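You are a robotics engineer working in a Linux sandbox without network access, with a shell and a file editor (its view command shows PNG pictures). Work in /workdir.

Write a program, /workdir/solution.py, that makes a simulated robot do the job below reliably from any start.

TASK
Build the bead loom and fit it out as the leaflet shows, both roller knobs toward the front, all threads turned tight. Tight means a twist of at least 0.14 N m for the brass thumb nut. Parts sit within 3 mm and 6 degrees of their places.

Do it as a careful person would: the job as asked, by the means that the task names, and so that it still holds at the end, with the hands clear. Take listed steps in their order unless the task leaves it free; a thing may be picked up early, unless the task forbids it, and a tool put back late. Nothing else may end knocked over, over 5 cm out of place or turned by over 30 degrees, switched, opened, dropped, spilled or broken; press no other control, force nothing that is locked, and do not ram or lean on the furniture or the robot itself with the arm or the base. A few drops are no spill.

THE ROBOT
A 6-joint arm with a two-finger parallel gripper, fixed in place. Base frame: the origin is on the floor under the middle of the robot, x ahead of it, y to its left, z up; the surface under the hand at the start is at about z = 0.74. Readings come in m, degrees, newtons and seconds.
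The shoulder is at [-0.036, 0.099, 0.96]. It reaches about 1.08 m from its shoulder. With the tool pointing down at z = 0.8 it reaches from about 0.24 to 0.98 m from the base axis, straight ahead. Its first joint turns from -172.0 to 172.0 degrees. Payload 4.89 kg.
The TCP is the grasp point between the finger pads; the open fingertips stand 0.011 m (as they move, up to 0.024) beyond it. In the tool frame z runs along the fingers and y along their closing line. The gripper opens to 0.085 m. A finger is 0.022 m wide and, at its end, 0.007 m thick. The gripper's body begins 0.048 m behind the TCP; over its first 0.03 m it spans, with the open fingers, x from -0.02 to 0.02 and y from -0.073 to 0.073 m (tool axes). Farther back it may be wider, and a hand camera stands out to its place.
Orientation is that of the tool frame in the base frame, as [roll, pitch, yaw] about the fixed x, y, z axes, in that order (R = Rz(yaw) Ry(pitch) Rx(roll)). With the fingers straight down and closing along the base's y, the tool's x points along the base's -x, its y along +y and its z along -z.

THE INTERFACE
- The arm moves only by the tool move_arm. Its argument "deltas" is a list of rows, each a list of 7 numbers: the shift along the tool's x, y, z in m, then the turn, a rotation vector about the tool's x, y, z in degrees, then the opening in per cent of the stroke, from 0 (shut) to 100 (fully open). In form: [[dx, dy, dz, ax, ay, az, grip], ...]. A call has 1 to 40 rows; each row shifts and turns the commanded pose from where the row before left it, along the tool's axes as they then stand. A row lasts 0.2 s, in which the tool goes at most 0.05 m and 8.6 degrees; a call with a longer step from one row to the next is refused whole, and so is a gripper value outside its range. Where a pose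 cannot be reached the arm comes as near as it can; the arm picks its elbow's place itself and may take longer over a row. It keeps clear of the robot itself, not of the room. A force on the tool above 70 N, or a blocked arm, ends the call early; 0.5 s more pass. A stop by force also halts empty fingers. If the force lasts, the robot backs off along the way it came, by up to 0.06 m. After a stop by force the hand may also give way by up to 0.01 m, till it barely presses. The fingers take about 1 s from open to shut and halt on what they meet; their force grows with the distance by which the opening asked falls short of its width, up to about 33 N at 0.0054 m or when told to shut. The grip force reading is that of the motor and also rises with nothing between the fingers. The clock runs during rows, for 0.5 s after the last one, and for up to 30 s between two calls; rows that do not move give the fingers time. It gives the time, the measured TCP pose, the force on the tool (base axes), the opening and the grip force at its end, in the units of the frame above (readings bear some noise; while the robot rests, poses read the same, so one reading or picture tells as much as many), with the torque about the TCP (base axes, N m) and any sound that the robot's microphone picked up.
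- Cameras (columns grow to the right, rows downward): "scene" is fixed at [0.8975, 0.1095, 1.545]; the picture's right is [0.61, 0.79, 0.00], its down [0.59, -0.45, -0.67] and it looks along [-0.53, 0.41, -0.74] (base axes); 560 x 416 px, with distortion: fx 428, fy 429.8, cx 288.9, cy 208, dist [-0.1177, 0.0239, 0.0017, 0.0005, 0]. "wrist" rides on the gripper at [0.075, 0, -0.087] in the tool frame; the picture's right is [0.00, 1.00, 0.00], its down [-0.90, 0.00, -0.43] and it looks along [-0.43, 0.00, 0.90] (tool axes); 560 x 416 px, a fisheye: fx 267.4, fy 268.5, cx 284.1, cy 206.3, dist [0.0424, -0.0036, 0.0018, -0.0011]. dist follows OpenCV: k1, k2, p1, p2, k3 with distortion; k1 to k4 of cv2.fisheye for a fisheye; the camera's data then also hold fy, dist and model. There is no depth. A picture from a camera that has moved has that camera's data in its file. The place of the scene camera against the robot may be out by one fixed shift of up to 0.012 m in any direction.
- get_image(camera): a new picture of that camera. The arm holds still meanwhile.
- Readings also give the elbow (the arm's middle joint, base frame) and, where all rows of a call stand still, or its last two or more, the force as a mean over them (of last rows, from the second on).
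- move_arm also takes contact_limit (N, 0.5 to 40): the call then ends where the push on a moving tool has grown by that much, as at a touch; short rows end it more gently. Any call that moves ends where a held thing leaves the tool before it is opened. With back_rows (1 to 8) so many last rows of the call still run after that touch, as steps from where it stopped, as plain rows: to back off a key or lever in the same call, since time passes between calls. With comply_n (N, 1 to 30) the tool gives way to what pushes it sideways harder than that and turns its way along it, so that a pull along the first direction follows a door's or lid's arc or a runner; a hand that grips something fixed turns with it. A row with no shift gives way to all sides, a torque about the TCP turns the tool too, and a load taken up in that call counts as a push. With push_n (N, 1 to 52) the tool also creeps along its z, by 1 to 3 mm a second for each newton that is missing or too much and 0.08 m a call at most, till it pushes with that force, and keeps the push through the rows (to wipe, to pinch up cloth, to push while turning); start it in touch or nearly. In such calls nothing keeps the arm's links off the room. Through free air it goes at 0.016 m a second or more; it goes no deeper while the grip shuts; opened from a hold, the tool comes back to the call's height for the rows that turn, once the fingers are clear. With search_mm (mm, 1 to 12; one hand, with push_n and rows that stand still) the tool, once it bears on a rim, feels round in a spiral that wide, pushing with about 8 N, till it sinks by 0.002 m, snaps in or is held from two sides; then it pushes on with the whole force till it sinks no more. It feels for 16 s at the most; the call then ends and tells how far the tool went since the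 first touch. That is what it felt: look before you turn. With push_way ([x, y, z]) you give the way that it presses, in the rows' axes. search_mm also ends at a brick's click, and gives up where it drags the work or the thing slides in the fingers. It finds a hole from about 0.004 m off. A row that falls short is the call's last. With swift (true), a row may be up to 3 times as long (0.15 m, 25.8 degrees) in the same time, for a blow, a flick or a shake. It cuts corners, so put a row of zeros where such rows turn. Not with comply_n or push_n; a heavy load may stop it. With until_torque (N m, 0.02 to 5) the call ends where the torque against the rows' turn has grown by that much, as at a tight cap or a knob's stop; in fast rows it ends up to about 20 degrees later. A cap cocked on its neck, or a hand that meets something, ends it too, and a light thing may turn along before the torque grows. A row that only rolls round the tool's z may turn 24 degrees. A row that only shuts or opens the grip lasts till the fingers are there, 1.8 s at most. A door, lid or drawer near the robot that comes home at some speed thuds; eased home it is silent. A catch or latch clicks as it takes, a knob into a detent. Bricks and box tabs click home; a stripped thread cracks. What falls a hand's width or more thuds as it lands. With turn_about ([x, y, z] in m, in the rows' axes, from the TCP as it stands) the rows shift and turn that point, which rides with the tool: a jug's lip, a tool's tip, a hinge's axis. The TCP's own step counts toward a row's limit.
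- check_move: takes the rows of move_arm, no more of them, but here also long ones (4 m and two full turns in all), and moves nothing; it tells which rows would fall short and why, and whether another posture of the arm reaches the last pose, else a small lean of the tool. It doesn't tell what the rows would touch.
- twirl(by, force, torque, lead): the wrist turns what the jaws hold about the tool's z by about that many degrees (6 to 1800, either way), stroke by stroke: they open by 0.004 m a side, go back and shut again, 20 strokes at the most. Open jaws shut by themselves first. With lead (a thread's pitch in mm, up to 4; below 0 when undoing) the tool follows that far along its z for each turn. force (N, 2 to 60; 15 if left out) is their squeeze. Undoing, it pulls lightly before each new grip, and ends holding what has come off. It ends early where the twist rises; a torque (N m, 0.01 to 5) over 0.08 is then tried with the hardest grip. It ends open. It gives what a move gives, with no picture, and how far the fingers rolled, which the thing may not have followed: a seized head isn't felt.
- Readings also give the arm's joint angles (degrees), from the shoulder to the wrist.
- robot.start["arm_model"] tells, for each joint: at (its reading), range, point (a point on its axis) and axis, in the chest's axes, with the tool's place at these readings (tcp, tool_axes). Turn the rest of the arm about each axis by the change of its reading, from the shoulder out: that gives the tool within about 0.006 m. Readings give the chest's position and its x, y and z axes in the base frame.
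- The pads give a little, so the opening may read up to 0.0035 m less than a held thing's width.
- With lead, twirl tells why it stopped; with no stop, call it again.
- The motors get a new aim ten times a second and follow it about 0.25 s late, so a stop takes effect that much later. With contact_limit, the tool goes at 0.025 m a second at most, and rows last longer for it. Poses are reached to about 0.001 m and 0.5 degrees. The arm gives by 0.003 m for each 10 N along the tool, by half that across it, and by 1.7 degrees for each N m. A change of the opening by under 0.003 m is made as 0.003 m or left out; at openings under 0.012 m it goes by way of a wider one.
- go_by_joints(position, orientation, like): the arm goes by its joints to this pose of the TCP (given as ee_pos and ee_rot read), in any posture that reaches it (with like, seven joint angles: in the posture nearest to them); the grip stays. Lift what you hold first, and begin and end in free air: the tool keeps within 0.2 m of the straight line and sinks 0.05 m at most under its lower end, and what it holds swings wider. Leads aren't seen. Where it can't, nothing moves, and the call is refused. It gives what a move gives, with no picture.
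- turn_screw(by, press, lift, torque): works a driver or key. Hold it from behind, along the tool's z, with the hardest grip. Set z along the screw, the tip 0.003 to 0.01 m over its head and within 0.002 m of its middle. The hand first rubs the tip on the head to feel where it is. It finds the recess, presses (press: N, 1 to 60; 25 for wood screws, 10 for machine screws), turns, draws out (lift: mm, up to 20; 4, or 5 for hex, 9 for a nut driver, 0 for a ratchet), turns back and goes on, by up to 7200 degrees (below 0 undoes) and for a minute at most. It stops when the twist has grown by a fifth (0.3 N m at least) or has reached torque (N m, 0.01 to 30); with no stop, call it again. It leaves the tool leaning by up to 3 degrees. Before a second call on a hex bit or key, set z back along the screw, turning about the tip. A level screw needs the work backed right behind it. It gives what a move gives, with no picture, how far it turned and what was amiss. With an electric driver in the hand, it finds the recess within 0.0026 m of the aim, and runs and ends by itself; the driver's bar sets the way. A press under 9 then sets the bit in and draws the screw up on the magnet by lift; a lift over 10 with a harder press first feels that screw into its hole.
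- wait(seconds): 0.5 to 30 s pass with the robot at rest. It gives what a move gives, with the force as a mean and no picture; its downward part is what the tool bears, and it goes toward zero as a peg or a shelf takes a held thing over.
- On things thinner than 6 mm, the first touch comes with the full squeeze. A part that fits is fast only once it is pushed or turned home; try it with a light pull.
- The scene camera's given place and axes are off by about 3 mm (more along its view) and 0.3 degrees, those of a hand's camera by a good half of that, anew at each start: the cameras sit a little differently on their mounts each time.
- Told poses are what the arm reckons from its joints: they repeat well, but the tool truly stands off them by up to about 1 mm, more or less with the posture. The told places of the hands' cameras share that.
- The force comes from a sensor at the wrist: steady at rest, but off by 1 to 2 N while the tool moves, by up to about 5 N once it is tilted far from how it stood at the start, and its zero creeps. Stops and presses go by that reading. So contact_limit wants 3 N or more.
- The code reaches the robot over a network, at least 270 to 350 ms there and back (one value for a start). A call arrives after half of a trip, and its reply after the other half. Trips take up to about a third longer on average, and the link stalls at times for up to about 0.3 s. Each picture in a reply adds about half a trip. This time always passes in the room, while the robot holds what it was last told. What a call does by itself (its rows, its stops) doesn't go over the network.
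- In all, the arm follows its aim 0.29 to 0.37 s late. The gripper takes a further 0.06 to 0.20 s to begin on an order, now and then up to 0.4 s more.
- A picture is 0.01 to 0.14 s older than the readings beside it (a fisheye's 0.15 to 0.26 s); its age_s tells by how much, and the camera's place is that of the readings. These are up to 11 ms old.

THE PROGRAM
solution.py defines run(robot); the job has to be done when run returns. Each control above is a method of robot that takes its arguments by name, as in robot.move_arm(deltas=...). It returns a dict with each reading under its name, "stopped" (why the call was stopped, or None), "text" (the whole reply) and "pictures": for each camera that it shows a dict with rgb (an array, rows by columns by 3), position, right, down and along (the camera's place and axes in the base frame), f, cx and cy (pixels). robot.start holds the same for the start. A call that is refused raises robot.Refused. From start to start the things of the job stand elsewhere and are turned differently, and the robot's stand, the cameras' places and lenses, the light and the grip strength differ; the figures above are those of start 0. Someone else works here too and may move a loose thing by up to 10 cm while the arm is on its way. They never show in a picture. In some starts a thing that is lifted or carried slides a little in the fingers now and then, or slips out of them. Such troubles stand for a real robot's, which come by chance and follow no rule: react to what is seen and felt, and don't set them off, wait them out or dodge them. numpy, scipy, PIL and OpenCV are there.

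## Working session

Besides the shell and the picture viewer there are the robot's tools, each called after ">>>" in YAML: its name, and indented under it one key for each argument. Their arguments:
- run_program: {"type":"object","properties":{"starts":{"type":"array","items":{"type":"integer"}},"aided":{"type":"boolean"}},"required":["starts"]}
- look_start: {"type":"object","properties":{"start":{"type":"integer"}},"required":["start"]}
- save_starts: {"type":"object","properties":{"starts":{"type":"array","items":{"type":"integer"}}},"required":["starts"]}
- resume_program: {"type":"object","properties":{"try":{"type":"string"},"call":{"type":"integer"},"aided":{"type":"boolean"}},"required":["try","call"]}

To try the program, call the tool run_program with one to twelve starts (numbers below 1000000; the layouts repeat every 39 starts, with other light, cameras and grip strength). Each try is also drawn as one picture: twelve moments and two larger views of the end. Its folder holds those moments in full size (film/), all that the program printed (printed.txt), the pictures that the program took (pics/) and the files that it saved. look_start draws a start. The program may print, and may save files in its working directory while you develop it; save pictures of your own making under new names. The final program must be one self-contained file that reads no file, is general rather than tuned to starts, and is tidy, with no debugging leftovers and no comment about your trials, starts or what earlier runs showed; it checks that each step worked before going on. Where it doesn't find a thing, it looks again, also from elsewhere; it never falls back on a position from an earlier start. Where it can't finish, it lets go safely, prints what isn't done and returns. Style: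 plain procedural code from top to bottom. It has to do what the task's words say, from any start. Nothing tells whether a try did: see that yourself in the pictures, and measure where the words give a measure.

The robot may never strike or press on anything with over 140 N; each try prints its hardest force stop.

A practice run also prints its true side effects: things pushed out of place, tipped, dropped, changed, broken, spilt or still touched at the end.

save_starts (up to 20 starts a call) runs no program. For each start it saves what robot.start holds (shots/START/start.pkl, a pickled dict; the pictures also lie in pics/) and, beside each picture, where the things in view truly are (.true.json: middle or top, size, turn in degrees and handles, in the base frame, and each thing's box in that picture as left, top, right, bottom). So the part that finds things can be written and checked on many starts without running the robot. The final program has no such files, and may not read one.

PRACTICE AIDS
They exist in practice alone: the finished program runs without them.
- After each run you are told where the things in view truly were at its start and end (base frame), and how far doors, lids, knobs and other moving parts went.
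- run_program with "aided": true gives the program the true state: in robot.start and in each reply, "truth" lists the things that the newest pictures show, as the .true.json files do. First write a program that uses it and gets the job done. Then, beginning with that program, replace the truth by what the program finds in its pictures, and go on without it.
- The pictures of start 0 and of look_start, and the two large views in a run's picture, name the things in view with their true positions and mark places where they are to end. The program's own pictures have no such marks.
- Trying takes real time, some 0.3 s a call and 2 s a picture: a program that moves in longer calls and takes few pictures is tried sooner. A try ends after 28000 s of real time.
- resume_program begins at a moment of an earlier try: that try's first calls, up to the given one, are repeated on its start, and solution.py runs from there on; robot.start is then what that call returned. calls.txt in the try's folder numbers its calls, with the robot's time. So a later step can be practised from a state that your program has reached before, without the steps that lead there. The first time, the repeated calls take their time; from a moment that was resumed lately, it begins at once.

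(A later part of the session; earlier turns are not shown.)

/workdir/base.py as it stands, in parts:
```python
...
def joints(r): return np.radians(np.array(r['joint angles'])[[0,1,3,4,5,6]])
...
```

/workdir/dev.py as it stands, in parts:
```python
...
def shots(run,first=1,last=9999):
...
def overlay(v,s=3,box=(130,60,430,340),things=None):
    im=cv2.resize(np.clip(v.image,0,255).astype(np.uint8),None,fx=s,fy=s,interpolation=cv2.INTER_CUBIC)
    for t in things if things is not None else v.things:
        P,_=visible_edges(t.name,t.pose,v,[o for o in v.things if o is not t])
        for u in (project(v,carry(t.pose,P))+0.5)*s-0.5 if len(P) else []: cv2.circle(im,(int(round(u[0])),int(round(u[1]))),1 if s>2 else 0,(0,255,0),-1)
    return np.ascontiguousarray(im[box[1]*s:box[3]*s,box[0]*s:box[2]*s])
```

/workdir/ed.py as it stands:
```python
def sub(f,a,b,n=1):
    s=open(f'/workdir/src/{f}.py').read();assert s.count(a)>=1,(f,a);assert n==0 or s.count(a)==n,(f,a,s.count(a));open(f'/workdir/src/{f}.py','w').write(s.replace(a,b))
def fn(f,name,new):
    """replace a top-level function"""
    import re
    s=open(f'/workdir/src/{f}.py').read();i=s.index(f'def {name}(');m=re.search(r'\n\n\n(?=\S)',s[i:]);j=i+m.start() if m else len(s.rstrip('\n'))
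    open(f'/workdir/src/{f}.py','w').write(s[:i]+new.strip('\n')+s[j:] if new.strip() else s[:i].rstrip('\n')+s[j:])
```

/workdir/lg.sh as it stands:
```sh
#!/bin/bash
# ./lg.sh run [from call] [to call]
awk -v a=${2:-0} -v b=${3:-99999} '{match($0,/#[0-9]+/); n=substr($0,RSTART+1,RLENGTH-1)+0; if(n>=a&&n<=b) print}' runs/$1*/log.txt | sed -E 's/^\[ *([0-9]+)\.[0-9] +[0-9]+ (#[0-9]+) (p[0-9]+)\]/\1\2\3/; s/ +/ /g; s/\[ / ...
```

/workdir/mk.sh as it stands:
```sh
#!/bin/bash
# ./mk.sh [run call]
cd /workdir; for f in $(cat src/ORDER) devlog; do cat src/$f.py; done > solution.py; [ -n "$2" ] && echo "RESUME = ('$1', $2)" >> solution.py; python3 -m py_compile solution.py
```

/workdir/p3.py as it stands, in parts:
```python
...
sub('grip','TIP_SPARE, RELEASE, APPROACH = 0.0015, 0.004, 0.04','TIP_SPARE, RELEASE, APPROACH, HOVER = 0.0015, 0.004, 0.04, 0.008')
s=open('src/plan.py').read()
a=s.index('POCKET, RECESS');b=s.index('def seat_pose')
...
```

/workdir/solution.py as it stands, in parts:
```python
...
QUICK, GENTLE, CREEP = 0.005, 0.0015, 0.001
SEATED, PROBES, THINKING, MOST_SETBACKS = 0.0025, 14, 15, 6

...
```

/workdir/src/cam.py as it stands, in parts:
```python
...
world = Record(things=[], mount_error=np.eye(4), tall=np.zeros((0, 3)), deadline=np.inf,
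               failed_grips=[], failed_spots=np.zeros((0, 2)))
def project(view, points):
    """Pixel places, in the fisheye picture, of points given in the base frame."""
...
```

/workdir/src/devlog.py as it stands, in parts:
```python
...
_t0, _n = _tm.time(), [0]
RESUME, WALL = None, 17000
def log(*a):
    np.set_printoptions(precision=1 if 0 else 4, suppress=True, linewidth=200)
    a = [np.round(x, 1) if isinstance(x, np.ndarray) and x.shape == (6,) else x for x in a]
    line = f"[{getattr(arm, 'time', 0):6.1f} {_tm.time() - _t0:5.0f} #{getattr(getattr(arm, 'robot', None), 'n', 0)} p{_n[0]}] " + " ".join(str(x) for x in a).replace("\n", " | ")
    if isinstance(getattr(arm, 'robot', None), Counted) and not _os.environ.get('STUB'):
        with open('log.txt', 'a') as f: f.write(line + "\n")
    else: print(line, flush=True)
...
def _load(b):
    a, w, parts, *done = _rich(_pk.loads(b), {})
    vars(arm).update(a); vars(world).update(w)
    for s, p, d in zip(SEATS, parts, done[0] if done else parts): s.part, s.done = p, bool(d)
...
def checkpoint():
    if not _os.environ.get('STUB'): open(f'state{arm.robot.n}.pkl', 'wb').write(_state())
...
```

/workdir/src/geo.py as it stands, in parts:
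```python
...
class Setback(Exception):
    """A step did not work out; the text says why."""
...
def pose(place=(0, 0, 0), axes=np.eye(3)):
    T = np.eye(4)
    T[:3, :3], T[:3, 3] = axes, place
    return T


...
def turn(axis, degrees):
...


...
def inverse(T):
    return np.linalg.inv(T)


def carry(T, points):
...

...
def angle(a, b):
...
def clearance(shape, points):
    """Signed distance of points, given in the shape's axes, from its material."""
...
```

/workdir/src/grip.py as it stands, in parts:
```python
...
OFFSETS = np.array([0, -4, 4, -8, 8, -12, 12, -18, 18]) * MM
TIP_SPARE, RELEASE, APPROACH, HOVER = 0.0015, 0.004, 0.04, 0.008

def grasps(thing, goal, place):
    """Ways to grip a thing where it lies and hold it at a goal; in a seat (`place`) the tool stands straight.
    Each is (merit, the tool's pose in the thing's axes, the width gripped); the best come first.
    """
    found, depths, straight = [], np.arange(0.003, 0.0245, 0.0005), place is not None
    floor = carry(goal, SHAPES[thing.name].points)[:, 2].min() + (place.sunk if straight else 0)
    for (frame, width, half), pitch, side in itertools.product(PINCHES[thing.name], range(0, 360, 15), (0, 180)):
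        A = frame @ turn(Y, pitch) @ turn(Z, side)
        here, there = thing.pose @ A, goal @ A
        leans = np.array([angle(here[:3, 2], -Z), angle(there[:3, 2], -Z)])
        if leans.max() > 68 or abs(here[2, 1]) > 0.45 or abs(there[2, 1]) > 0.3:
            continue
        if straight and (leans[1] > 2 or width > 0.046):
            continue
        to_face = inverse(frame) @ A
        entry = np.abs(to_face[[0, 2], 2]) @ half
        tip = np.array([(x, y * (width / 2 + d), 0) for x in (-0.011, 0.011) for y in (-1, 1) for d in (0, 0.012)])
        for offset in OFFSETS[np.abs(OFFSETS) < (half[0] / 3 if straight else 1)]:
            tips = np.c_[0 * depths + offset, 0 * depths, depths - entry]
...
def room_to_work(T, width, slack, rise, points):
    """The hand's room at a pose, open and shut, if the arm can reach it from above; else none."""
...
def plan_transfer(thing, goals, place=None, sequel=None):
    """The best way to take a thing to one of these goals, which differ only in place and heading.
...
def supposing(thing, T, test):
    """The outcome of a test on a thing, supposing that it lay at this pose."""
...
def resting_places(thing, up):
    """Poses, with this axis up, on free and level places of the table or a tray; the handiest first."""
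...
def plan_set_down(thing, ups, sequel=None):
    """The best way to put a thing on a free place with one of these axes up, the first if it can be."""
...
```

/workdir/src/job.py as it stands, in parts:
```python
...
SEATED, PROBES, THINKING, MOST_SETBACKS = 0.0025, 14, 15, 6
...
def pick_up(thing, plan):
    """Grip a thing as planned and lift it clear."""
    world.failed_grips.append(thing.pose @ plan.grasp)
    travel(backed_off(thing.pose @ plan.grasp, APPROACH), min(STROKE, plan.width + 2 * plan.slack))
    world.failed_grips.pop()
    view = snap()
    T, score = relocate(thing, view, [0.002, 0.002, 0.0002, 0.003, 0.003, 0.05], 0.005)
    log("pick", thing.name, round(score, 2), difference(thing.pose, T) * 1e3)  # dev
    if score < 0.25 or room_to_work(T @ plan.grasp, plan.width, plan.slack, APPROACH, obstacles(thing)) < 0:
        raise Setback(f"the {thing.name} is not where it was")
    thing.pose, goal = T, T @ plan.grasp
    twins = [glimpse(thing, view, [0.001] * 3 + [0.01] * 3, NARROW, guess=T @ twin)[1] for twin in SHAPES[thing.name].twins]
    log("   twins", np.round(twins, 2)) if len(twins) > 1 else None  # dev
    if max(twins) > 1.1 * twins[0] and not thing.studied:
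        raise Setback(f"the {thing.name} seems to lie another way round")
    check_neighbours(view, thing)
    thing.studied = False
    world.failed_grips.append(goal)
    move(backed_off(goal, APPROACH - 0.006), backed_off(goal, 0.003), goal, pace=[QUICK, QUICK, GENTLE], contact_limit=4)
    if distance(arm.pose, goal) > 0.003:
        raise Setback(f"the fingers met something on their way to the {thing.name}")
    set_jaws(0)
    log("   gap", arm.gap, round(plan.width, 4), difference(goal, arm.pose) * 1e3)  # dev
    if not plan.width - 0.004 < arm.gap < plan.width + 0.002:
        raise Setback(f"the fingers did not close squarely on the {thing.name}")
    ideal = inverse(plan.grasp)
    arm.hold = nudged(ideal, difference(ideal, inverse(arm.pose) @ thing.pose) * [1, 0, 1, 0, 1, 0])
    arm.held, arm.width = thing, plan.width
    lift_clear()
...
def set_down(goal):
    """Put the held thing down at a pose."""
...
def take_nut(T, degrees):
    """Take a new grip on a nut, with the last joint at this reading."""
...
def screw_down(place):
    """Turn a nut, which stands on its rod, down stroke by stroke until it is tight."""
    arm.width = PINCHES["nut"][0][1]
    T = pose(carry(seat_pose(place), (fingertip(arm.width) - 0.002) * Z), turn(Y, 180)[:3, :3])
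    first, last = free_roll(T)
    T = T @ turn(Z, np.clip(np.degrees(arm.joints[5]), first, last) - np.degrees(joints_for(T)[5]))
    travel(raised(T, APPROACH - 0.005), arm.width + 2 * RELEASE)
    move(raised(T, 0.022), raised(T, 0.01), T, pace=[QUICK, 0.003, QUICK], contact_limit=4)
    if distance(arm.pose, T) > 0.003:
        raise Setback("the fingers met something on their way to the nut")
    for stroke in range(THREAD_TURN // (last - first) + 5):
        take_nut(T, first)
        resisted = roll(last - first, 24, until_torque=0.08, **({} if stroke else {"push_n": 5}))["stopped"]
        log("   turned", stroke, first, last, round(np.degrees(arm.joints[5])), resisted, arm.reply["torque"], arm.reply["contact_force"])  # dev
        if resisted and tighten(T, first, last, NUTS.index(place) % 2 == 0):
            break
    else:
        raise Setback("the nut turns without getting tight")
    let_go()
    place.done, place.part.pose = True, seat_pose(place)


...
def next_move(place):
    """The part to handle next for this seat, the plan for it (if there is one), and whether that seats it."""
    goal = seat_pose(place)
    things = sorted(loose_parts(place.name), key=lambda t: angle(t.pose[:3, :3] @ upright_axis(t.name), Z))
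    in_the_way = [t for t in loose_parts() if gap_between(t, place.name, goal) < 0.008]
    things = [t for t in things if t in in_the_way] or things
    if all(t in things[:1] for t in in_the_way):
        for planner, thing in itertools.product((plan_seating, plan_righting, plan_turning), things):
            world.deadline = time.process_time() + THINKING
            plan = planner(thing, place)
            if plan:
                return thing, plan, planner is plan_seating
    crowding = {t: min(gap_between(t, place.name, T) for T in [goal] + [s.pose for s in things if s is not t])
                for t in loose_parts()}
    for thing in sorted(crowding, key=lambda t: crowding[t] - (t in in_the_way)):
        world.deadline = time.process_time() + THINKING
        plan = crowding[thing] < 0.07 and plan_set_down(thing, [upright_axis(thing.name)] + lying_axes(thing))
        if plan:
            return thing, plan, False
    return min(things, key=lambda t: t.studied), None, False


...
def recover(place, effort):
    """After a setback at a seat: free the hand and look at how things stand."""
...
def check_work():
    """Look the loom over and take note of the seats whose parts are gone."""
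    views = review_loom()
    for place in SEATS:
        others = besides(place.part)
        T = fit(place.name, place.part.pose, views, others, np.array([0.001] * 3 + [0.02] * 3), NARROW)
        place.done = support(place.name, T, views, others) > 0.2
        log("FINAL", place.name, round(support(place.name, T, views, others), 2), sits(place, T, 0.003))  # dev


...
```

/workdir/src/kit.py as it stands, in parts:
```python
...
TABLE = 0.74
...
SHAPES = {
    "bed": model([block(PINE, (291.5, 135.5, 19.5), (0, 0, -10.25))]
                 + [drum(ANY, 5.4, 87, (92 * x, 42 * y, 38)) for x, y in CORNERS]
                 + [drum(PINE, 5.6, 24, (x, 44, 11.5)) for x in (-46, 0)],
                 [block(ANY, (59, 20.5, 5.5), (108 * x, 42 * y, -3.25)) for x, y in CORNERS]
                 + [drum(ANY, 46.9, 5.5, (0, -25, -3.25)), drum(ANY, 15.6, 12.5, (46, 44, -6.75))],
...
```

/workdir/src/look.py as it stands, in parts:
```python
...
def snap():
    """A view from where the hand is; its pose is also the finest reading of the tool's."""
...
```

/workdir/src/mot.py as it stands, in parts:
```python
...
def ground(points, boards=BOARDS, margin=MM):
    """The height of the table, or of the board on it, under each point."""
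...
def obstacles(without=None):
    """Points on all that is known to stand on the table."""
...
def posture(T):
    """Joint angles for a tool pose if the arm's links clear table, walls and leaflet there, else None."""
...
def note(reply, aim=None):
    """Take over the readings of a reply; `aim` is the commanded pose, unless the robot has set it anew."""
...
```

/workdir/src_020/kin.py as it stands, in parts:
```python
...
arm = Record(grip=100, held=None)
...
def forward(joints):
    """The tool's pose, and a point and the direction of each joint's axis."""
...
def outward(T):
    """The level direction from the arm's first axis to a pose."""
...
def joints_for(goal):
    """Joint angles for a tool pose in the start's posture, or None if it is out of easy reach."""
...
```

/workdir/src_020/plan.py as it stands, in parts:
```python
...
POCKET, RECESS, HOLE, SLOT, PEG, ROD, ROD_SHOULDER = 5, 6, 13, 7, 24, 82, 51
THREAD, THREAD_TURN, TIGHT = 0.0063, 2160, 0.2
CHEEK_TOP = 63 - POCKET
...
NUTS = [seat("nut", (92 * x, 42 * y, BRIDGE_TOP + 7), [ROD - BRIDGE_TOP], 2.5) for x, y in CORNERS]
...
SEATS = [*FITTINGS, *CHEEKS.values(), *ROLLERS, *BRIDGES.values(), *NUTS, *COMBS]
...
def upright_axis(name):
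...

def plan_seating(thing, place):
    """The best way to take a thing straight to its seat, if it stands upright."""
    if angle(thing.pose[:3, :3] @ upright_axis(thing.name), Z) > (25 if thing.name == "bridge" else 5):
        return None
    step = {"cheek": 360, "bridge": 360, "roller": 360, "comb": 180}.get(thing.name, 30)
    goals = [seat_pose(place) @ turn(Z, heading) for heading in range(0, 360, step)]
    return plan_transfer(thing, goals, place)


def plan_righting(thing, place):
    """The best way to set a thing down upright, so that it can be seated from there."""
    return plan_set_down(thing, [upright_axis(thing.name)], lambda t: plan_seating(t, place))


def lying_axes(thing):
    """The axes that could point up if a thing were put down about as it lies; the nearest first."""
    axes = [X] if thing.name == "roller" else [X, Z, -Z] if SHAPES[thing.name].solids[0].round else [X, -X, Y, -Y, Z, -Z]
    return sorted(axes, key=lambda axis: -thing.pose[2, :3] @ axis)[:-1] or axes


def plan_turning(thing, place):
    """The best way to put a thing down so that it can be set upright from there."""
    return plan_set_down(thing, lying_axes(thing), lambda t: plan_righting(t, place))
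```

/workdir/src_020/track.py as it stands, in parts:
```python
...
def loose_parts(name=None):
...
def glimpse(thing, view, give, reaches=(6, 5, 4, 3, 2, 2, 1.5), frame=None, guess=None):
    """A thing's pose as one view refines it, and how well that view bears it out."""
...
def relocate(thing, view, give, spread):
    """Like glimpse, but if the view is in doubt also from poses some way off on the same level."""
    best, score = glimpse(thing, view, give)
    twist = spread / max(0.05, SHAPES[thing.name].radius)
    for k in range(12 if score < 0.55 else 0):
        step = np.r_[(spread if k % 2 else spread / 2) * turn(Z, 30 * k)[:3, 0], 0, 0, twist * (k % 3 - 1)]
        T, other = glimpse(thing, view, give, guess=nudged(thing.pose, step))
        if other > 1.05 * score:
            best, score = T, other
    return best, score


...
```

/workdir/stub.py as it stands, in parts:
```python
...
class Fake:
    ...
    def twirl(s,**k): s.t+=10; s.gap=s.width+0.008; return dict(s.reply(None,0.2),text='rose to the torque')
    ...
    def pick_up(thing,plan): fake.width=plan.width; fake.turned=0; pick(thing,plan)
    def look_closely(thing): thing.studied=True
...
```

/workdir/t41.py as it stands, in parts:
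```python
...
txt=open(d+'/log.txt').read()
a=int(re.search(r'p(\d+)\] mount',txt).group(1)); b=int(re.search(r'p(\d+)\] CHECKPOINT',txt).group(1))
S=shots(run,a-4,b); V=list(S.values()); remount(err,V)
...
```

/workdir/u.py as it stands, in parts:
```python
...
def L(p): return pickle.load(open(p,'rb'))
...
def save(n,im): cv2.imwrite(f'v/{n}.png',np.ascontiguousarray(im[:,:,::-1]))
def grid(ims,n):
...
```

View /workdir/runs/021_start49/film.png

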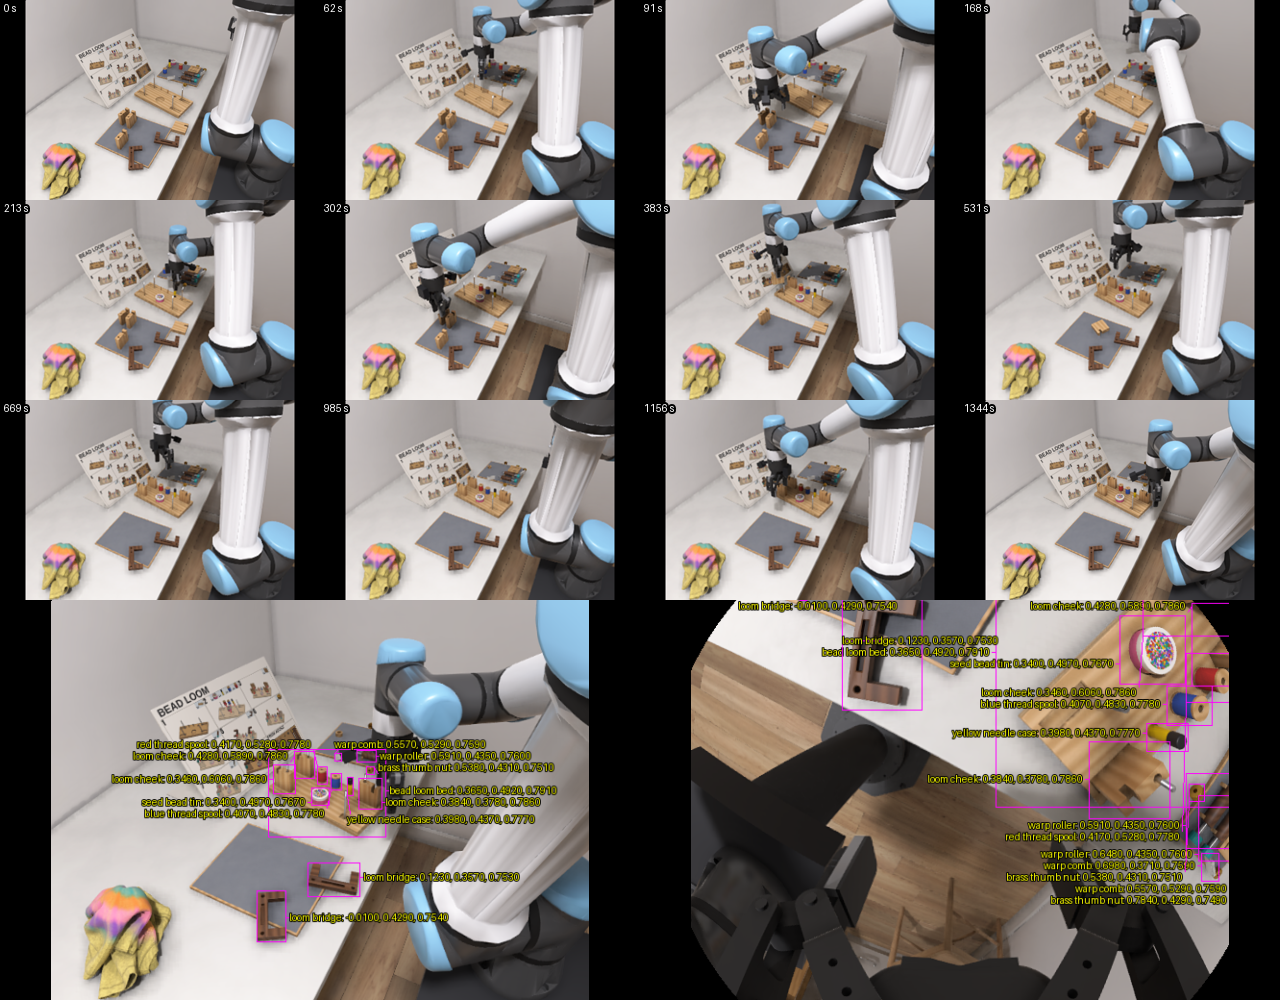

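```bash
cd /workdir && ./lg.sh 021_start50 | grep -E "found nut|NO PLAN|close nut|SETBACK" | head -12 | cut -c1-170; echo; ./lg.sh 021_start56 | grep -v "off aim" | grep -vE "turned|lowered" | sed -n '/CHECKPOINT 15/,/CHECKPOINT 16/p' | cut -c1-150 | head -60; grep -h CHECKPOINT runs/021_start51/log.txt | sed -E 's/\] CHECKPOINT//; s/rss [0-9]+//; s/\[ *//' | tr -s ' ' | tr '\n' ';'
```

```text
136#63p29 found nut .62 [.5492 .5958 .755 ] 0 .62 [.655 .5868 .7549] 0 .58 [.6183 .6856 .7505] 52 .45 [.7557 .4948 .7468] 180
1069#381p91 close nut [.5602 .5591] [-.1546 -.0459 .1019] 55
1225#427p97 NO PLAN nut [.7557 .4948 .7468]
1269#438p101 close nut [.5234 .5244] [-.0726 -.3157 .0138] 180
1269#438p101 NO PLAN nut [.7556 .4945 .7468]
1269#438p101 SETBACK there is no way to take a nut
1309#450p105 NO PLAN nut [.7552 .4945 .7467]
1348#459p109 close nut [.5197 .5245] [.406 -.1043 .0416] 180
1348#459p109 NO PLAN nut [.7556 .4944 .7468]
1348#459p109 SETBACK there is no way to take a nut
1403#478p116 NO PLAN nut [.7552 .4948 .7467]
1433#487p120 close nut [.5042 .5114] [.2835 -.2509 .0539] 180

1118#395p88 CHECKPOINT 15 rss 429 cpu 147
1118#395p88 PLAN False nut [.5105 .368 .7503] 2.26 .022 [14.9467 . 15.2483] lean 6 60 [.4527 .3324 .7469]
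1145#405p92 close nut [.6114 .6098] [.1208 -.098 .0873] 52
1145#405p92 PLAN False nut [.5106 .3679 .7504] 2.29 .022 [10.8089 . 18.4658] lean 7 45 [.4527 .3324 .7469]
1164#408p93 pick nut .54 [.2 -.2 -. -. -. -100.8]
1164#408p93 SETBACK the nut is not where it was
1191#421p97 PLAN False nut [.5106 .3679 .7504] 2.29 .022 [10.8089 . 18.4658] lean 7 45 [.4527 .3324 .7469]
1203#424p98 pick nut .52 [.3 -.5 -. -. -.1 -103.6]
1203#424p98 SETBACK the nut is not where it was
1227#437p102 review loom .67 [-. -.1 -.1 .1 -.1 -1.7]
1227#437p102 seat nut [. .04 . ] [-3.2 -.6 18.3 -2.7 -66.2 -182.2]
1244#445p106 PLAN False nut [.5106 .3679 .7504] 2.32 .022 [10.8089 . 18.4658] lean 7 45 [.4527 .3324 .7469]
1255#448p107 pick nut .55 [-.1 -.5 -. -. -. -109.1]
1255#448p107 SETBACK the nut is not where it was
1285#463p111 review loom .69 [.3 .1 -.1 . -. -. ]
1285#463p111 seat nut [. .03 .01] [5.9 . 8.5 -39.7 -135.8 -660.1]
1305#471p115 PLAN False nut [.5106 .3679 .7504] 2.26 .022 [10.8089 . 18.4658] lean 7 45 [.453 .3324 .7469]
1318#475p116 pick nut .52 [.3 .2 -. -. . -7.4]
1318#475p116 SETBACK the nut is not where it was
1345#489p120 review loom .68 [-.2 .1 -.1 . -. .2]
1345#489p120 seat nut [. .05 .01] [-3.7 .2 18.7 21.2 -34. 1000.6]
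1362#497p124 PLAN False nut [.5106 .3679 .7504] 2.3 .022 [10.8089 . 18.4658] lean 7 45 [.4528 .3325 .7469]
1374#500p125 pick nut .52 [.1 -. -. -. -. -10. ]
1374#500p125 twins [.52 .34]
1379#502p125 gap .0213 .022 [.3 -.1 .5 -3.4 -1.3 -.7]
1385#505p126 hold nut [.44 .43 .41 .4 .16 .14 .52 .53 .5 .43 .38 .39 .52 .53] [-.5 .1 -.4 -.1 .4 -.2]
1389#506p126 down [. .3 .6 -3.5 3.4 -1.5]
1393#508p126 PLAN True nut [.4528 .3325 .7469] 3.11 .022 [-. -. 20.8364] lean 0 0 [.4266 .4385 .8371]
1399#511p127 pick nut .63 [-.4 .4 -. . . -. ]
1399#511p127 twins [.63 .41]
1405#513p127 gap .0216 .022 [.2 -.4 -.7 5. -5.2 . ]
1409#516p128 hold nut [.53 .07 .26 .27 .5 .17 .34 .58 .58 .58 .29 .25 .54 .23] [-.5 .1 -.4 .1 -.1 . ]
1409#516p128 loom .7 [.5 -.2 .1 .3 .1 -.2]
1419#521p129 loom .75 [-.5 -.6 . .1 -.1 -5.3]
1419#521p129 seated nut .6 [-.4 -. 1.1 11.4 -5.3 -. ]
1513#540p129 TWIRL 33.6 [-.3 -.2 -.1 -4.4 2.3 -512.2] the twist at the wrist rose to the torque asked for time: 1513.0 | ee_pos: [.4262, .437, .8584] 
1516#543p130 loom .74 [-.9 .2 . -.1 .1 -1.9]
1516#543p130 seated nut .64 [. -.1 1.5 8.6 -13.3 -. ]
1516#543p130 CHECKPOINT 16 rss 429 cpu 183
150.2 526 #67 p30 0 cpu 96;212.7 674 #81 p33 1 cpu 99;241.6 763 #94 p36 2 cpu 100;275.9 848 #107 p39 3 cpu 101;308.0 944 #121 p42 4 cpu 102;351.0 1097 #136 p45 5 cpu 103;396.6 1271 #152 p48 6 cpu 104;431.8 1399 #166 p51 7 cpu 104;550.2 1795 #212 p62 8 cpu 114;581.9 1915 #225 p65 9 cpu 115;615.5 2022 #238 p68 10 cpu 116;648.5 2115 #252 p71 11 cpu 117;689.7 2365 #267 p74 12 cpu 118;912.1 3885 #341 p91 13 cpu 141;1114.7 4999 #404 p104 14 cpu 155;1247.9 6234 #442 p108 15 cpu 158;1446.2 7384 #502 p118 16 cpu 173;1513.6 7640 #529 p125 17 cpu 177;1610.2 7937 #566 p134 18 cpu 182;
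```

```bash
cd /workdir && sed -n '318,340p' runs/021_start51/calls.txt | cut -c1-200; ls runs/021_start51/pics | wc -l; ls runs/021_start51/pics | tail -3; grep -E "turned|SLOW|TWIRL" runs/021_start51/log.txt | head -17 | cut -c1-50
```

```text
318 829.1 s move_arm
319 829.5 s get_image
320 831.2 s move_arm
321 832.6 s move_arm
322 835.8 s move_arm
323 840.4 s move_arm
324 844.8 s move_arm
325 850.6 s move_arm
326 854.5 s move_arm
327 859.9 s move_arm
328 864.5 s move_arm
329 870.1 s move_arm
330 874.2 s move_arm
331 879.8 s move_arm
332 884.1 s move_arm
333 889.5 s move_arm
334 893.7 s move_arm
335 899.1 s move_arm
336 901.9 s move_arm
337 904.7 s move_arm
338 908.3 s move_arm
339 909.7 s move_arm
340 912.1 s move_arm
280
630_wrist.png
632_wrist.json
632_wrist.png
[ 844.8  2886 #324 p90]    turned 0 -165 165 164 N
[ 854.5  3005 #326 p90]    turned 1 -165 165 165 N
[ 864.5  3171 #328 p90]    turned 2 -165 165 165 N
[ 874.2  3316 #330 p90]    turned 3 -165 165 165 N
[ 884.1  3471 #332 p90]    turned 4 -165 165 165 N
[ 893.7  3628 #334 p90]    turned 5 -165 165 165 N
[ 901.9  3756 #336 p90]    turned 6 -165 165 16 st
[ 908.3  3860 #338 p90]    SLOW 15.9 stopped in ro
[1033.6  4230 #387 p103]    turned 0 -165 165 165 
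[1043.8  4347 #389 p103]    turned 1 -165 165 165 
[1053.8  4466 #391 p103]    turned 2 -165 165 165 
[1063.2  4547 #393 p103]    turned 3 -165 165 165 
[1073.3  4625 #395 p103]    turned 4 -165 165 165 
[1086.1  4759 #397 p103]    turned 5 -165 165 165 
[1095.1  4834 #399 p103]    turned 6 -165 165 17 s
[1110.9  4992 #401 p103]    TWIRL 21.0 [    0.    
[1177.1  5376 #425 p107]    turned 0 -165 165 165 
```

```bash
cd /workdir && ls runs/021_start50 | grep state | sort -V | tail -2; cat > t46.py <<'E'
import os; os.environ['STUB']='1'
from dev import *
import dev,collections,re
f=sorted(glob.glob('runs/021_start50/state*.pkl'),key=lambda f:int(re.findall(r'state(\d+)',f)[0]))[-1]
dev._load(open(f,'rb').read()); world.deadline=np.inf
t=loose_parts('nut')[0]; print(t.pose[:3].round(4))
for o in world.things:
    if o is not t:
        d=clearance(SHAPES[o.name],carry(inverse(o.pose),carry(t.pose,SHAPES['nut'].points))).min()
        if d<0.08: print(o.name,round(d*1e3,1),o.pose[:3,3])
pts=obstacles(t)
for up in [Z]+lying_axes(t):
    goals=resting_places(t,up); G=grasps(t,goals[0],None)
    ok=[(round(m,1),round(angle((t.pose@g)[:3,2],-Z))) for m,g,w in G if room_to_work(t.pose@g,w,0.004,APPROACH,pts)>0.0015]
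    print(up,len(goals),len(G),len(ok),ok[:5], collections.Counter((round(angle((t.pose@g)[:3,2],-Z)),posture(t.pose@g) is not None) for m,g,w in G))
    t0=time.process_time(); p=plan_transfer(t,goals); print('   plan',p and round(p.merit,2),round(time.process_time()-t0,1))
    if p and up[2]<.5: print('   then',supposing(t,p.goal,lambda t:plan_righting(t,NUTS[3])))
S=shots('021_start50',98,101); V=list(S.values()); ims=[]
for v in V[:3]:
    v.things=world.things; p=project(v,t.pose[:3,3]).astype(int); b=(max(p[0]-65,0),max(p[1]-65,0),max(p[0]-65,0)+130,max(p[1]-65,0)+130)
    ims+=[overlay(v,3,b,[t])]
save('n50',grid(ims,3))
E
python3 t46.py
```

```text
state372.pkl
state427.pkl
[[-0.2355  0.9719 -0.      0.7557]
 [ 0.9719  0.2355  0.0001  0.4948]
 [ 0.0001  0.     -1.      0.7468]]
tray 19.4 [0.6154 0.5456 0.744 ]
comb block 27.8 [0.6773 0.4847 0.7521]
[0. 0. 1.] 144 0 0 [] Counter()
   plan None 0.0
[-0. -0. -1.] 144 1520 801 [(np.float64(3.0), 0), (np.float64(3.0), 0), (np.float64(3.0), 0), (np.float64(3.0), 0), (np.float64(3.0), 0)] Counter({(15, True): 361, (0, True): 321, (60, False): 320, (45, False): 170, (30, True): 116, (30, False): 76, (45, True): 70, (15, False): 55, (60, True): 16, (0, False): 15})
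   plan 3.04 0.5
   then False
[1. 0. 0.] 144 2 0 [] Counter({(60, False): 2})
   plan None 0.1
```

View /workdir/v/n50.png

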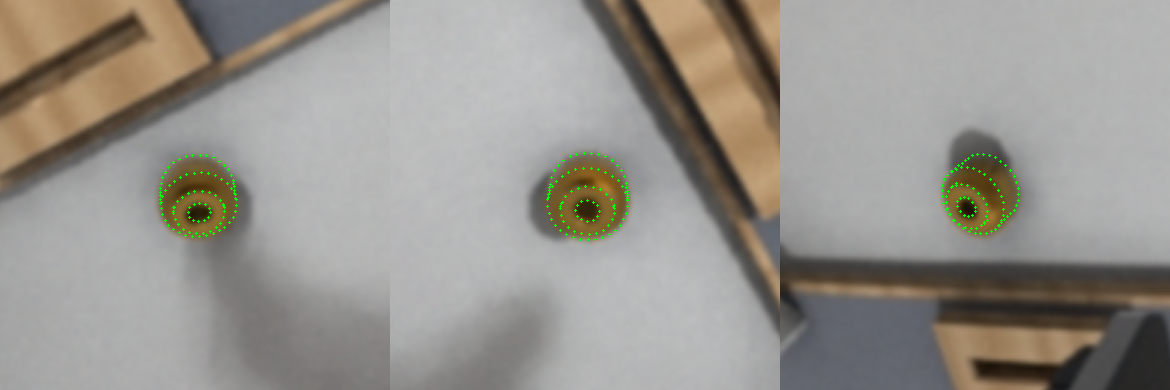

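```bash
cd /workdir && cp -r src src_021 && cat > e11.py <<'E'
from ed import *
fn('plan','lying_axes','''
def lying_axes(thing):
    """The axes that could point up if a thing were put down about as it lies; the nearest first."""
    axes = [X, -X, Y, -Y, Z, -Z]
    if thing.name == "roller":
        axes = [X]
    elif SHAPES[thing.name].solids[0].round:
        flanks = range(0, 360, 30 if abs(thing.pose[2, 2]) > 0.7 else 360)
        axes = [turn(Z, a)[:3, 0] for a in flanks] + [Z, -Z]
    handy = (Z - 0.05 * outward(thing.pose)) @ thing.pose[:3, :3]
    return sorted(axes, key=lambda axis: -handy @ axis)[:-1] or axes
''')
sub('job','''    T, score = relocate(thing, view, [0.002, 0.002, 0.0002, 0.003, 0.003, 0.05], 0.005)
''','''    T, score = relocate(thing, view, [0.002, 0.002, 0.0002, 0.003, 0.003, 0.003 if thing.name == "nut" else 0.05], 0.005)
''')
sub('job','''    if score < 0.25 or room_to_work(T @ plan.grasp, plan.width, plan.slack, APPROACH, obstacles(thing)) < 0:
        raise Setback(f"the {thing.name} is not where it was")
''','''    if score < 0.25:
        raise Setback(f"the {thing.name} is not where it was")
''')
sub('job','''    world.failed_grips.append(goal)
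''','''    world.failed_grips.append(goal)
    if room_to_work(goal, plan.width, plan.slack, APPROACH, obstacles(thing)) < 0:
        raise Setback(f"the fingers have no room beside the {thing.name}")
''')
sub('track','''    twist = spread / max(0.05, SHAPES[thing.name].radius)
''','''    twist = min(2 * give[5], spread / max(0.05, SHAPES[thing.name].radius))
''')
fn('job','tighten','''
def tighten(T, first, last, twist):
    """Give a nut that has run down its last twist (N m); tell whether it is tight."""
    take_nut(T, (first + last) / 2)
    reply = note(arm.robot.twirl(by=min(60.0, (last - first) / 2), torque=twist, lead=1))
    log("   TWIRL", twist, round(np.degrees(arm.joints[5]) - (first + last) / 2, 1), reply["text"].split("fingers rolled")[-1])  # dev
    return "rose to the torque" in reply["text"]
''')
sub('job','''    for stroke in range(THREAD_TURN // (last - first) + 5):
''','''    strokes = THREAD_TURN // (last - first) + 1
    for stroke in range(strokes + 5):
''')
sub('job','tighten(T, first, last, NUTS.index(place) % 2 == 0)','tighten(T, first, last, TIGHT if stroke < strokes + 2 else JUST_TIGHT)')
sub('plan','THREAD, THREAD_TURN, TIGHT = 0.0063, 2160, 0.2','THREAD, THREAD_TURN, TIGHT, JUST_TIGHT = 0.0063, 2160, 0.2, 0.16')
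sub('job','''        for place in SEATS:
            if not place.done:
                checkpoint()  # dev
''','''        if MODE == "survey": return checkpoint()  # dev
        if MODE == "right": return right_all()  # dev
        for place in SEATS:
            if not place.done:
                checkpoint()  # dev
''')
s=open('src/devlog.py').read()
s=s.replace("RESUME, WALL = None, 17000","RESUME, WALL, MODE = None, 17000, None")
s+='''def right_all():
    checkpoint()
    for place in [p for k, p in enumerate(SEATS) if p.name not in [q.name for q in SEATS[:k]]]:
        setbacks = 0
        for _ in range(25):
            world.deadline = time.process_time() + THINKING
            todo = [t for t in loose_parts(place.name) if angle(t.pose[:3, :3] @ upright_axis(t.name), Z) > RIGHT_FROM]
            if not todo or setbacks > 2: break
            try:
                thing = todo[0]
                if not thing.studied: look_closely(thing); continue
                plan = plan_set_down(thing, [upright_axis(thing.name)])
                world.deadline = time.process_time() + THINKING
                plan = plan or plan_set_down(thing, lying_axes(thing), lambda t: plan_set_down(t, [upright_axis(t.name)]))
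                if not plan: log('NO PLAN', thing.name, thing.pose[:3, 3]); break
                log("PLAN", thing.name, thing.pose[:3, 3], round(angle(thing.pose[:3, 2], Z)), round(plan.merit, 2), round(plan.width, 4), "lean", round(angle((thing.pose @ plan.grasp)[:3, 2], -Z)), round(angle((plan.goal @ plan.grasp)[:3, 2], -Z)), plan.goal[:3, 3])
                pick_up(thing, plan); set_down(plan.goal)
                log('   after', round(glimpse(thing, snap(), [0.002, 0.002, 0.0002, 0.003, 0.003, 0.05])[1], 2))
            except Setback as e:
                log('SETBACK', e); print(e); setbacks += 1
                try: recover(place, setbacks)
                except Setback as e: log('SETBACK in recover', e)
    checkpoint()
RIGHT_FROM = 30
'''
open('src/devlog.py','w').write(s)
E
python3 e11.py && ./mk.sh && python3 t46.py | tail -12 | cut -c1-150; timeout 250 python3 stub.py runs/021_start50/state427.pkl | cut -c1-170
```

```text
[-0.866  0.5    0.   ] 144 2 0 [] Counter({(60, False): 2})
   plan None 0.1
[1. 0. 0.] 144 2 0 [] Counter({(60, False): 2})
   plan None 0.1
[-0.5    0.866  0.   ] 144 2 0 [] Counter({(60, False): 2})
   plan None 0.1
[0.866 0.5   0.   ] 144 2 0 [] Counter({(60, False): 2})
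   plan None 0.1
[0. 1. 0.] 144 2 0 [] Counter({(60, False): 2})
   plan None 0.1
[0.5   0.866 0.   ] 144 2 0 [] Counter({(60, False): 2})
   plan None 0.1
Setback: there is no way to take a nut
[1225.7    30 #0 p0] SETBACK there is no way to take a nut
Setback: there is no way to take a nut
[   3.2    59 #0 p0] SETBACK there is no way to take a nut
Setback: there is no way to take a nut
[   6.3    88 #0 p0] SETBACK there is no way to take a nut
Setback: there is no way to take a nut
[   9.4   117 #0 p0] SETBACK there is no way to take a nut
Setback: there is no way to take a nut
[  12.6   146 #0 p0] SETBACK there is no way to take a nut
Setback: there is no way to take a nut
[  15.7   176 #0 p0] SETBACK there is no way to take a nut
Setback: there is no way to take a nut
[  18.9   205 #0 p0] SETBACK there is no way to take a nut
RESULT FAIL runs/021_start50/state427.pkl the nut could not be put in place {} 205 cpu
```

```bash
cd /workdir && cat > t47.py <<'E'
import os; os.environ['STUB']='1'
from dev import *
import dev,collections,re
dev._load(open('runs/021_start50/state427.pkl','rb').read()); world.deadline=np.inf
t=loose_parts('nut')[0]
def why(T):
    j=joints_for(T)
    if j is None: return 'ik'
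    pv=forward(j)[1]; w=carry(T,-0.24*Z); L=np.vstack([np.linspace(a,b,6) for a,b in zip(pv[2:5],[*pv[3:5],w])])
    if L[:,2].min()<TABLE+.14: return f'low{(L[:,2].min()-TABLE)*1e3:.0f}/{(w[2]-TABLE)*1e3:.0f}'
    return 'ok' if posture(T) is not None else 'wall'
for xy in (t.pose[:2,3].copy(),(0.1,0.5),(0.2,0.45)):
    t.pose[:2,3]=xy; t.pose[2,3]=ground(t.pose[None,:3,3])[0]+0.0068; pts=obstacles(t); out=[]
    for up in lying_axes(t)[1:]:
        goals=resting_places(t,up); G=grasps(t,goals[0],None)
        out.append([(round(m,1),why(t.pose@g),round(1e3*room_to_work(t.pose@g,w,0.004,APPROACH,pts))) for m,g,w in G])
    print(xy,out)
E
python3 t47.py | sed 's/np.float64//g; s/-1000/-/g'
```

```text
[0.7557 0.4948] [[((0.7), 'low60/143', -), ((0.7), 'low60/143', -)], [((0.7), 'low59/143', -), ((0.7), 'ik', -)], [((0.7), 'low80/143', -), ((0.7), 'low80/143', -)], [((0.7), 'low74/143', -), ((0.7), 'low74/143', -)], [((0.7), 'wall', -), ((0.7), 'wall', -)], [((0.7), 'low138/143', -), ((0.7), 'low138/143', -)], [((0.7), 'ik', -), ((0.7), 'ik', -)], [((0.7), 'ik', -), ((0.7), 'ik', -)], [((0.7), 'ik', -), ((0.7), 'ik', -)], [((0.7), 'ik', -), ((0.7), 'ik', -)], [((0.7), 'ik', -), ((0.7), 'ik', -)], [((0.7), 'ik', -), ((0.7), 'ik', -)]]
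(0.1, 0.5) [[((0.7), 'low66/151', -), ((0.7), 'ik', -)], [((0.7), 'low86/151', -), ((0.7), 'low86/151', -)], [((0.7), 'low75/151', -), ((0.7), 'low75/151', -)], [((0.7), 'ok', -), ((0.7), 'ok', 15)], [((0.7), 'low129/151', -), ((0.7), 'low129/151', -)], [((0.7), 'ok', -), ((0.7), 'ok', 14)], [((0.7), 'ok', -), ((0.7), 'ok', 15)], [((0.7), 'ok', -), ((0.7), 'ok', 15)], [((0.7), 'ok', -), ((0.7), 'ok', 15)], [((0.7), 'ik', -), ((0.7), 'ok', 15)], [((0.7), 'wall', -), ((0.7), 'wall', -)], [((0.7), 'ik', -), ((0.7), 'ok', 15)]]
(0.2, 0.45) [[((0.7), 'ik', -), ((0.7), 'ik', -)], [((0.7), 'low60/143', -), ((0.7), 'low60/143', -)], [((0.7), 'low115/143', -), ((0.7), 'low115/143', -)], [((0.7), 'low90/143', -), ((0.7), 'low90/143', -)], [((0.7), 'ok', -), ((0.7), 'ok', 7)], [((0.7), 'ok', -), ((0.7), 'ok', 15)], [((0.7), 'ok', -), ((0.7), 'ok', -46)], [((0.7), 'ok', -), ((0.7), 'ok', 15)], [((0.7), 'ok', -), ((0.7), 'ok', -12)], [((0.7), 'ok', -), ((0.7), 'ok', 15)], [((0.7), 'ik', -), ((0.7), 'ok', -19)], [((0.7), 'ik', -), ((0.7), 'ok', 15)]]
```

```bash
cd /workdir && cat > e12.py <<'E'
from ed import *
sub('plan','''    return plan_set_down(thing, [upright_axis(thing.name)], lambda t: plan_seating(t, place))
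''','''    if tilt(thing) > 2 * MOST_LEAN:
        return None
    return plan_set_down(thing, [upright_axis(thing.name)], lambda t: plan_seating(t, place))
''')
sub('plan','''def plan_seating(thing, place):''','''def tilt(thing):
    return angle(thing.pose[:3, :3] @ upright_axis(thing.name), Z)


def plan_seating(thing, place):''')
sub('plan','if angle(thing.pose[:3, :3] @ upright_axis(thing.name), Z) > (25','if tilt(thing) > (25')
sub('job','key=lambda t: angle(t.pose[:3, :3] @ upright_axis(t.name), Z))','key=tilt)')
s=open('src/plan.py').read().rstrip('\n')+'''


def plan_fetching(thing, place):
    """The best way to bring a thing, as it lies, to where it can be turned over."""
    return plan_set_down(thing, lying_axes(thing)[:1], lambda t: plan_turning(t, place))
'''
open('src/plan.py','w').write(s)
sub('job','(plan_seating, plan_righting, plan_turning)','(plan_seating, plan_righting, plan_turning, plan_fetching)')
sub('grip','leans.max() > 68','leans.max() > MOST_LEAN')
sub('grip','TIP_SPARE, RELEASE, APPROACH, HOVER = 0.0015, 0.004, 0.04, 0.008','TIP_SPARE, RELEASE, APPROACH, HOVER, MOST_LEAN = 0.0015, 0.004, 0.04, 0.008, 68')
E
python3 e12.py && ./mk.sh && timeout 400 python3 stub.py runs/021_start50/state427.pkl | cut -c1-170
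```

```text
[1225.7    15 #0 p0] PLAN False nut [0.7557 0.4948 0.7468] 3.04 0.022 [  0.       0.     -17.8364] lean 0 0 [0.2623 0.6035 0.7467]
[1225.7    30 #0 p0] PLAN False nut [0.7557 0.4948 0.7468] 3.04 0.022 [  0.       0.     -17.8364] lean 0 0 [0.2623 0.6035 0.7467]
[  26.2    41 #0 p0] PLAN False nut [0.2623 0.6035 0.7467] 0.62 0.022 [ -0.      15.9778 -16.4624] lean 60 30 [0.2503 0.5675 0.7506]
[  56.8    43 #0 p0] PLAN False nut [0.2503 0.5675 0.7506] 1.68 0.022 [ 0.     16.2458 15.9983] lean 30 60 [0.2503 0.5675 0.7469]
[  83.6    45 #0 p0] PLAN True nut [0.2503 0.5675 0.7469] 3.11 0.022 [-0.     -0.     20.8364] lean 0 0 [0.4519 0.5978 0.8373]
[ 176.5    45 #0 p0] PLAN True comb [0.6592 0.4308 0.7591] 4.8 0.006 [-0.      0.     24.5456] lean 0 0 [0.41   0.5995 0.8343]
[ 176.5    45 #0 p0] PLAN True comb [0.6592 0.4308 0.7591] 4.8 0.006 [-0.      0.     24.5456] lean 0 0 [0.41   0.5995 0.8343]
[ 195.6    46 #0 p0] PLAN True comb [0.721  0.6071 0.7592] 5.03 0.006 [-0.      0.     24.5456] lean 0 0 [0.4025 0.4157 0.8346]
[ 195.6    46 #0 p0] PLAN True comb [0.721  0.6071 0.7592] 5.03 0.006 [-0.      0.     24.5456] lean 0 0 [0.4025 0.4157 0.8346]
RESULT ok runs/021_start50/state427.pkl 218 s 78 calls 46 cpu
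```

```bash
cd /workdir && cat > t48.py <<'E'
import os; os.environ['STUB']='1'
from dev import *
import dev,cProfile,pstats
dev._load(open('runs/021_start50/state427.pkl','rb').read()); world.deadline=np.inf
t=loose_parts('nut')[0]
for pl in (plan_seating,plan_righting,plan_turning,plan_fetching):
    t0=time.process_time(); p=pl(t,NUTS[3]); print(pl.__name__,p and p.merit,round(time.process_time()-t0,1))
pr=cProfile.Profile(); pr.enable(); plan_fetching(t,NUTS[3]); pr.disable()
pstats.Stats(pr).sort_stats('cumtime').print_stats(14)
E
python3 t48.py | cut -c1-130 | grep -v "^$" | head -26
```

```text
plan_seating None 0.0
plan_righting None 0.0
plan_turning None 2.9
plan_fetching 3.038092688695839 12.1
         11255624 function calls (11223318 primitive calls) in 15.816 seconds
   Ordered by: cumulative time
   List reduced from 213 to 14 due to restriction <14>
   ncalls  tottime  percall  cumtime  percall filename:lineno(function)
        1    0.000    0.000   15.816   15.816 src/plan.py:97(plan_fetching)
     26/1    0.006    0.000   15.815   15.815 src/grip.py:155(plan_set_down)
     33/1    0.035    0.001   15.758   15.758 src/grip.py:89(plan_transfer)
    170/1    0.001    0.000   15.099   15.099 src/grip.py:121(supposing)
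        1    0.000    0.000   15.099   15.099 src/plan.py:99(<lambda>)
        1    0.000    0.000   15.099   15.099 src/plan.py:92(plan_turning)
      168    0.000    0.000   11.560    0.069 src/plan.py:94(<lambda>)
      168    0.000    0.000   11.560    0.069 src/plan.py:73(plan_righting)
     7326    0.017    0.000    9.716    0.001 src/grip.py:71(room_to_work)
    19300    1.786    0.000    6.378    0.000 src/mot.py:31(room)
       33    0.532    0.016    3.987    0.121 src/grip.py:33(grasps)
    28950    1.090    0.000    3.442    0.000 src/mot.py:9(ground)
     1968    0.041    0.000    3.290    0.002 src/mot.py:46(posture)
   735242    3.087    0.000    3.087    0.000 {method 'reduce' of 'numpy.ufunc' objects}
```

```bash
cd /workdir && python3 - <<'E'
from ed import *
sub('job','0.0025, 14, 15, 6','0.0025, 14, 30, 6')
E
./mk.sh && echo 'MODE = "survey"' >> solution.py
```

```text
(no output)
```

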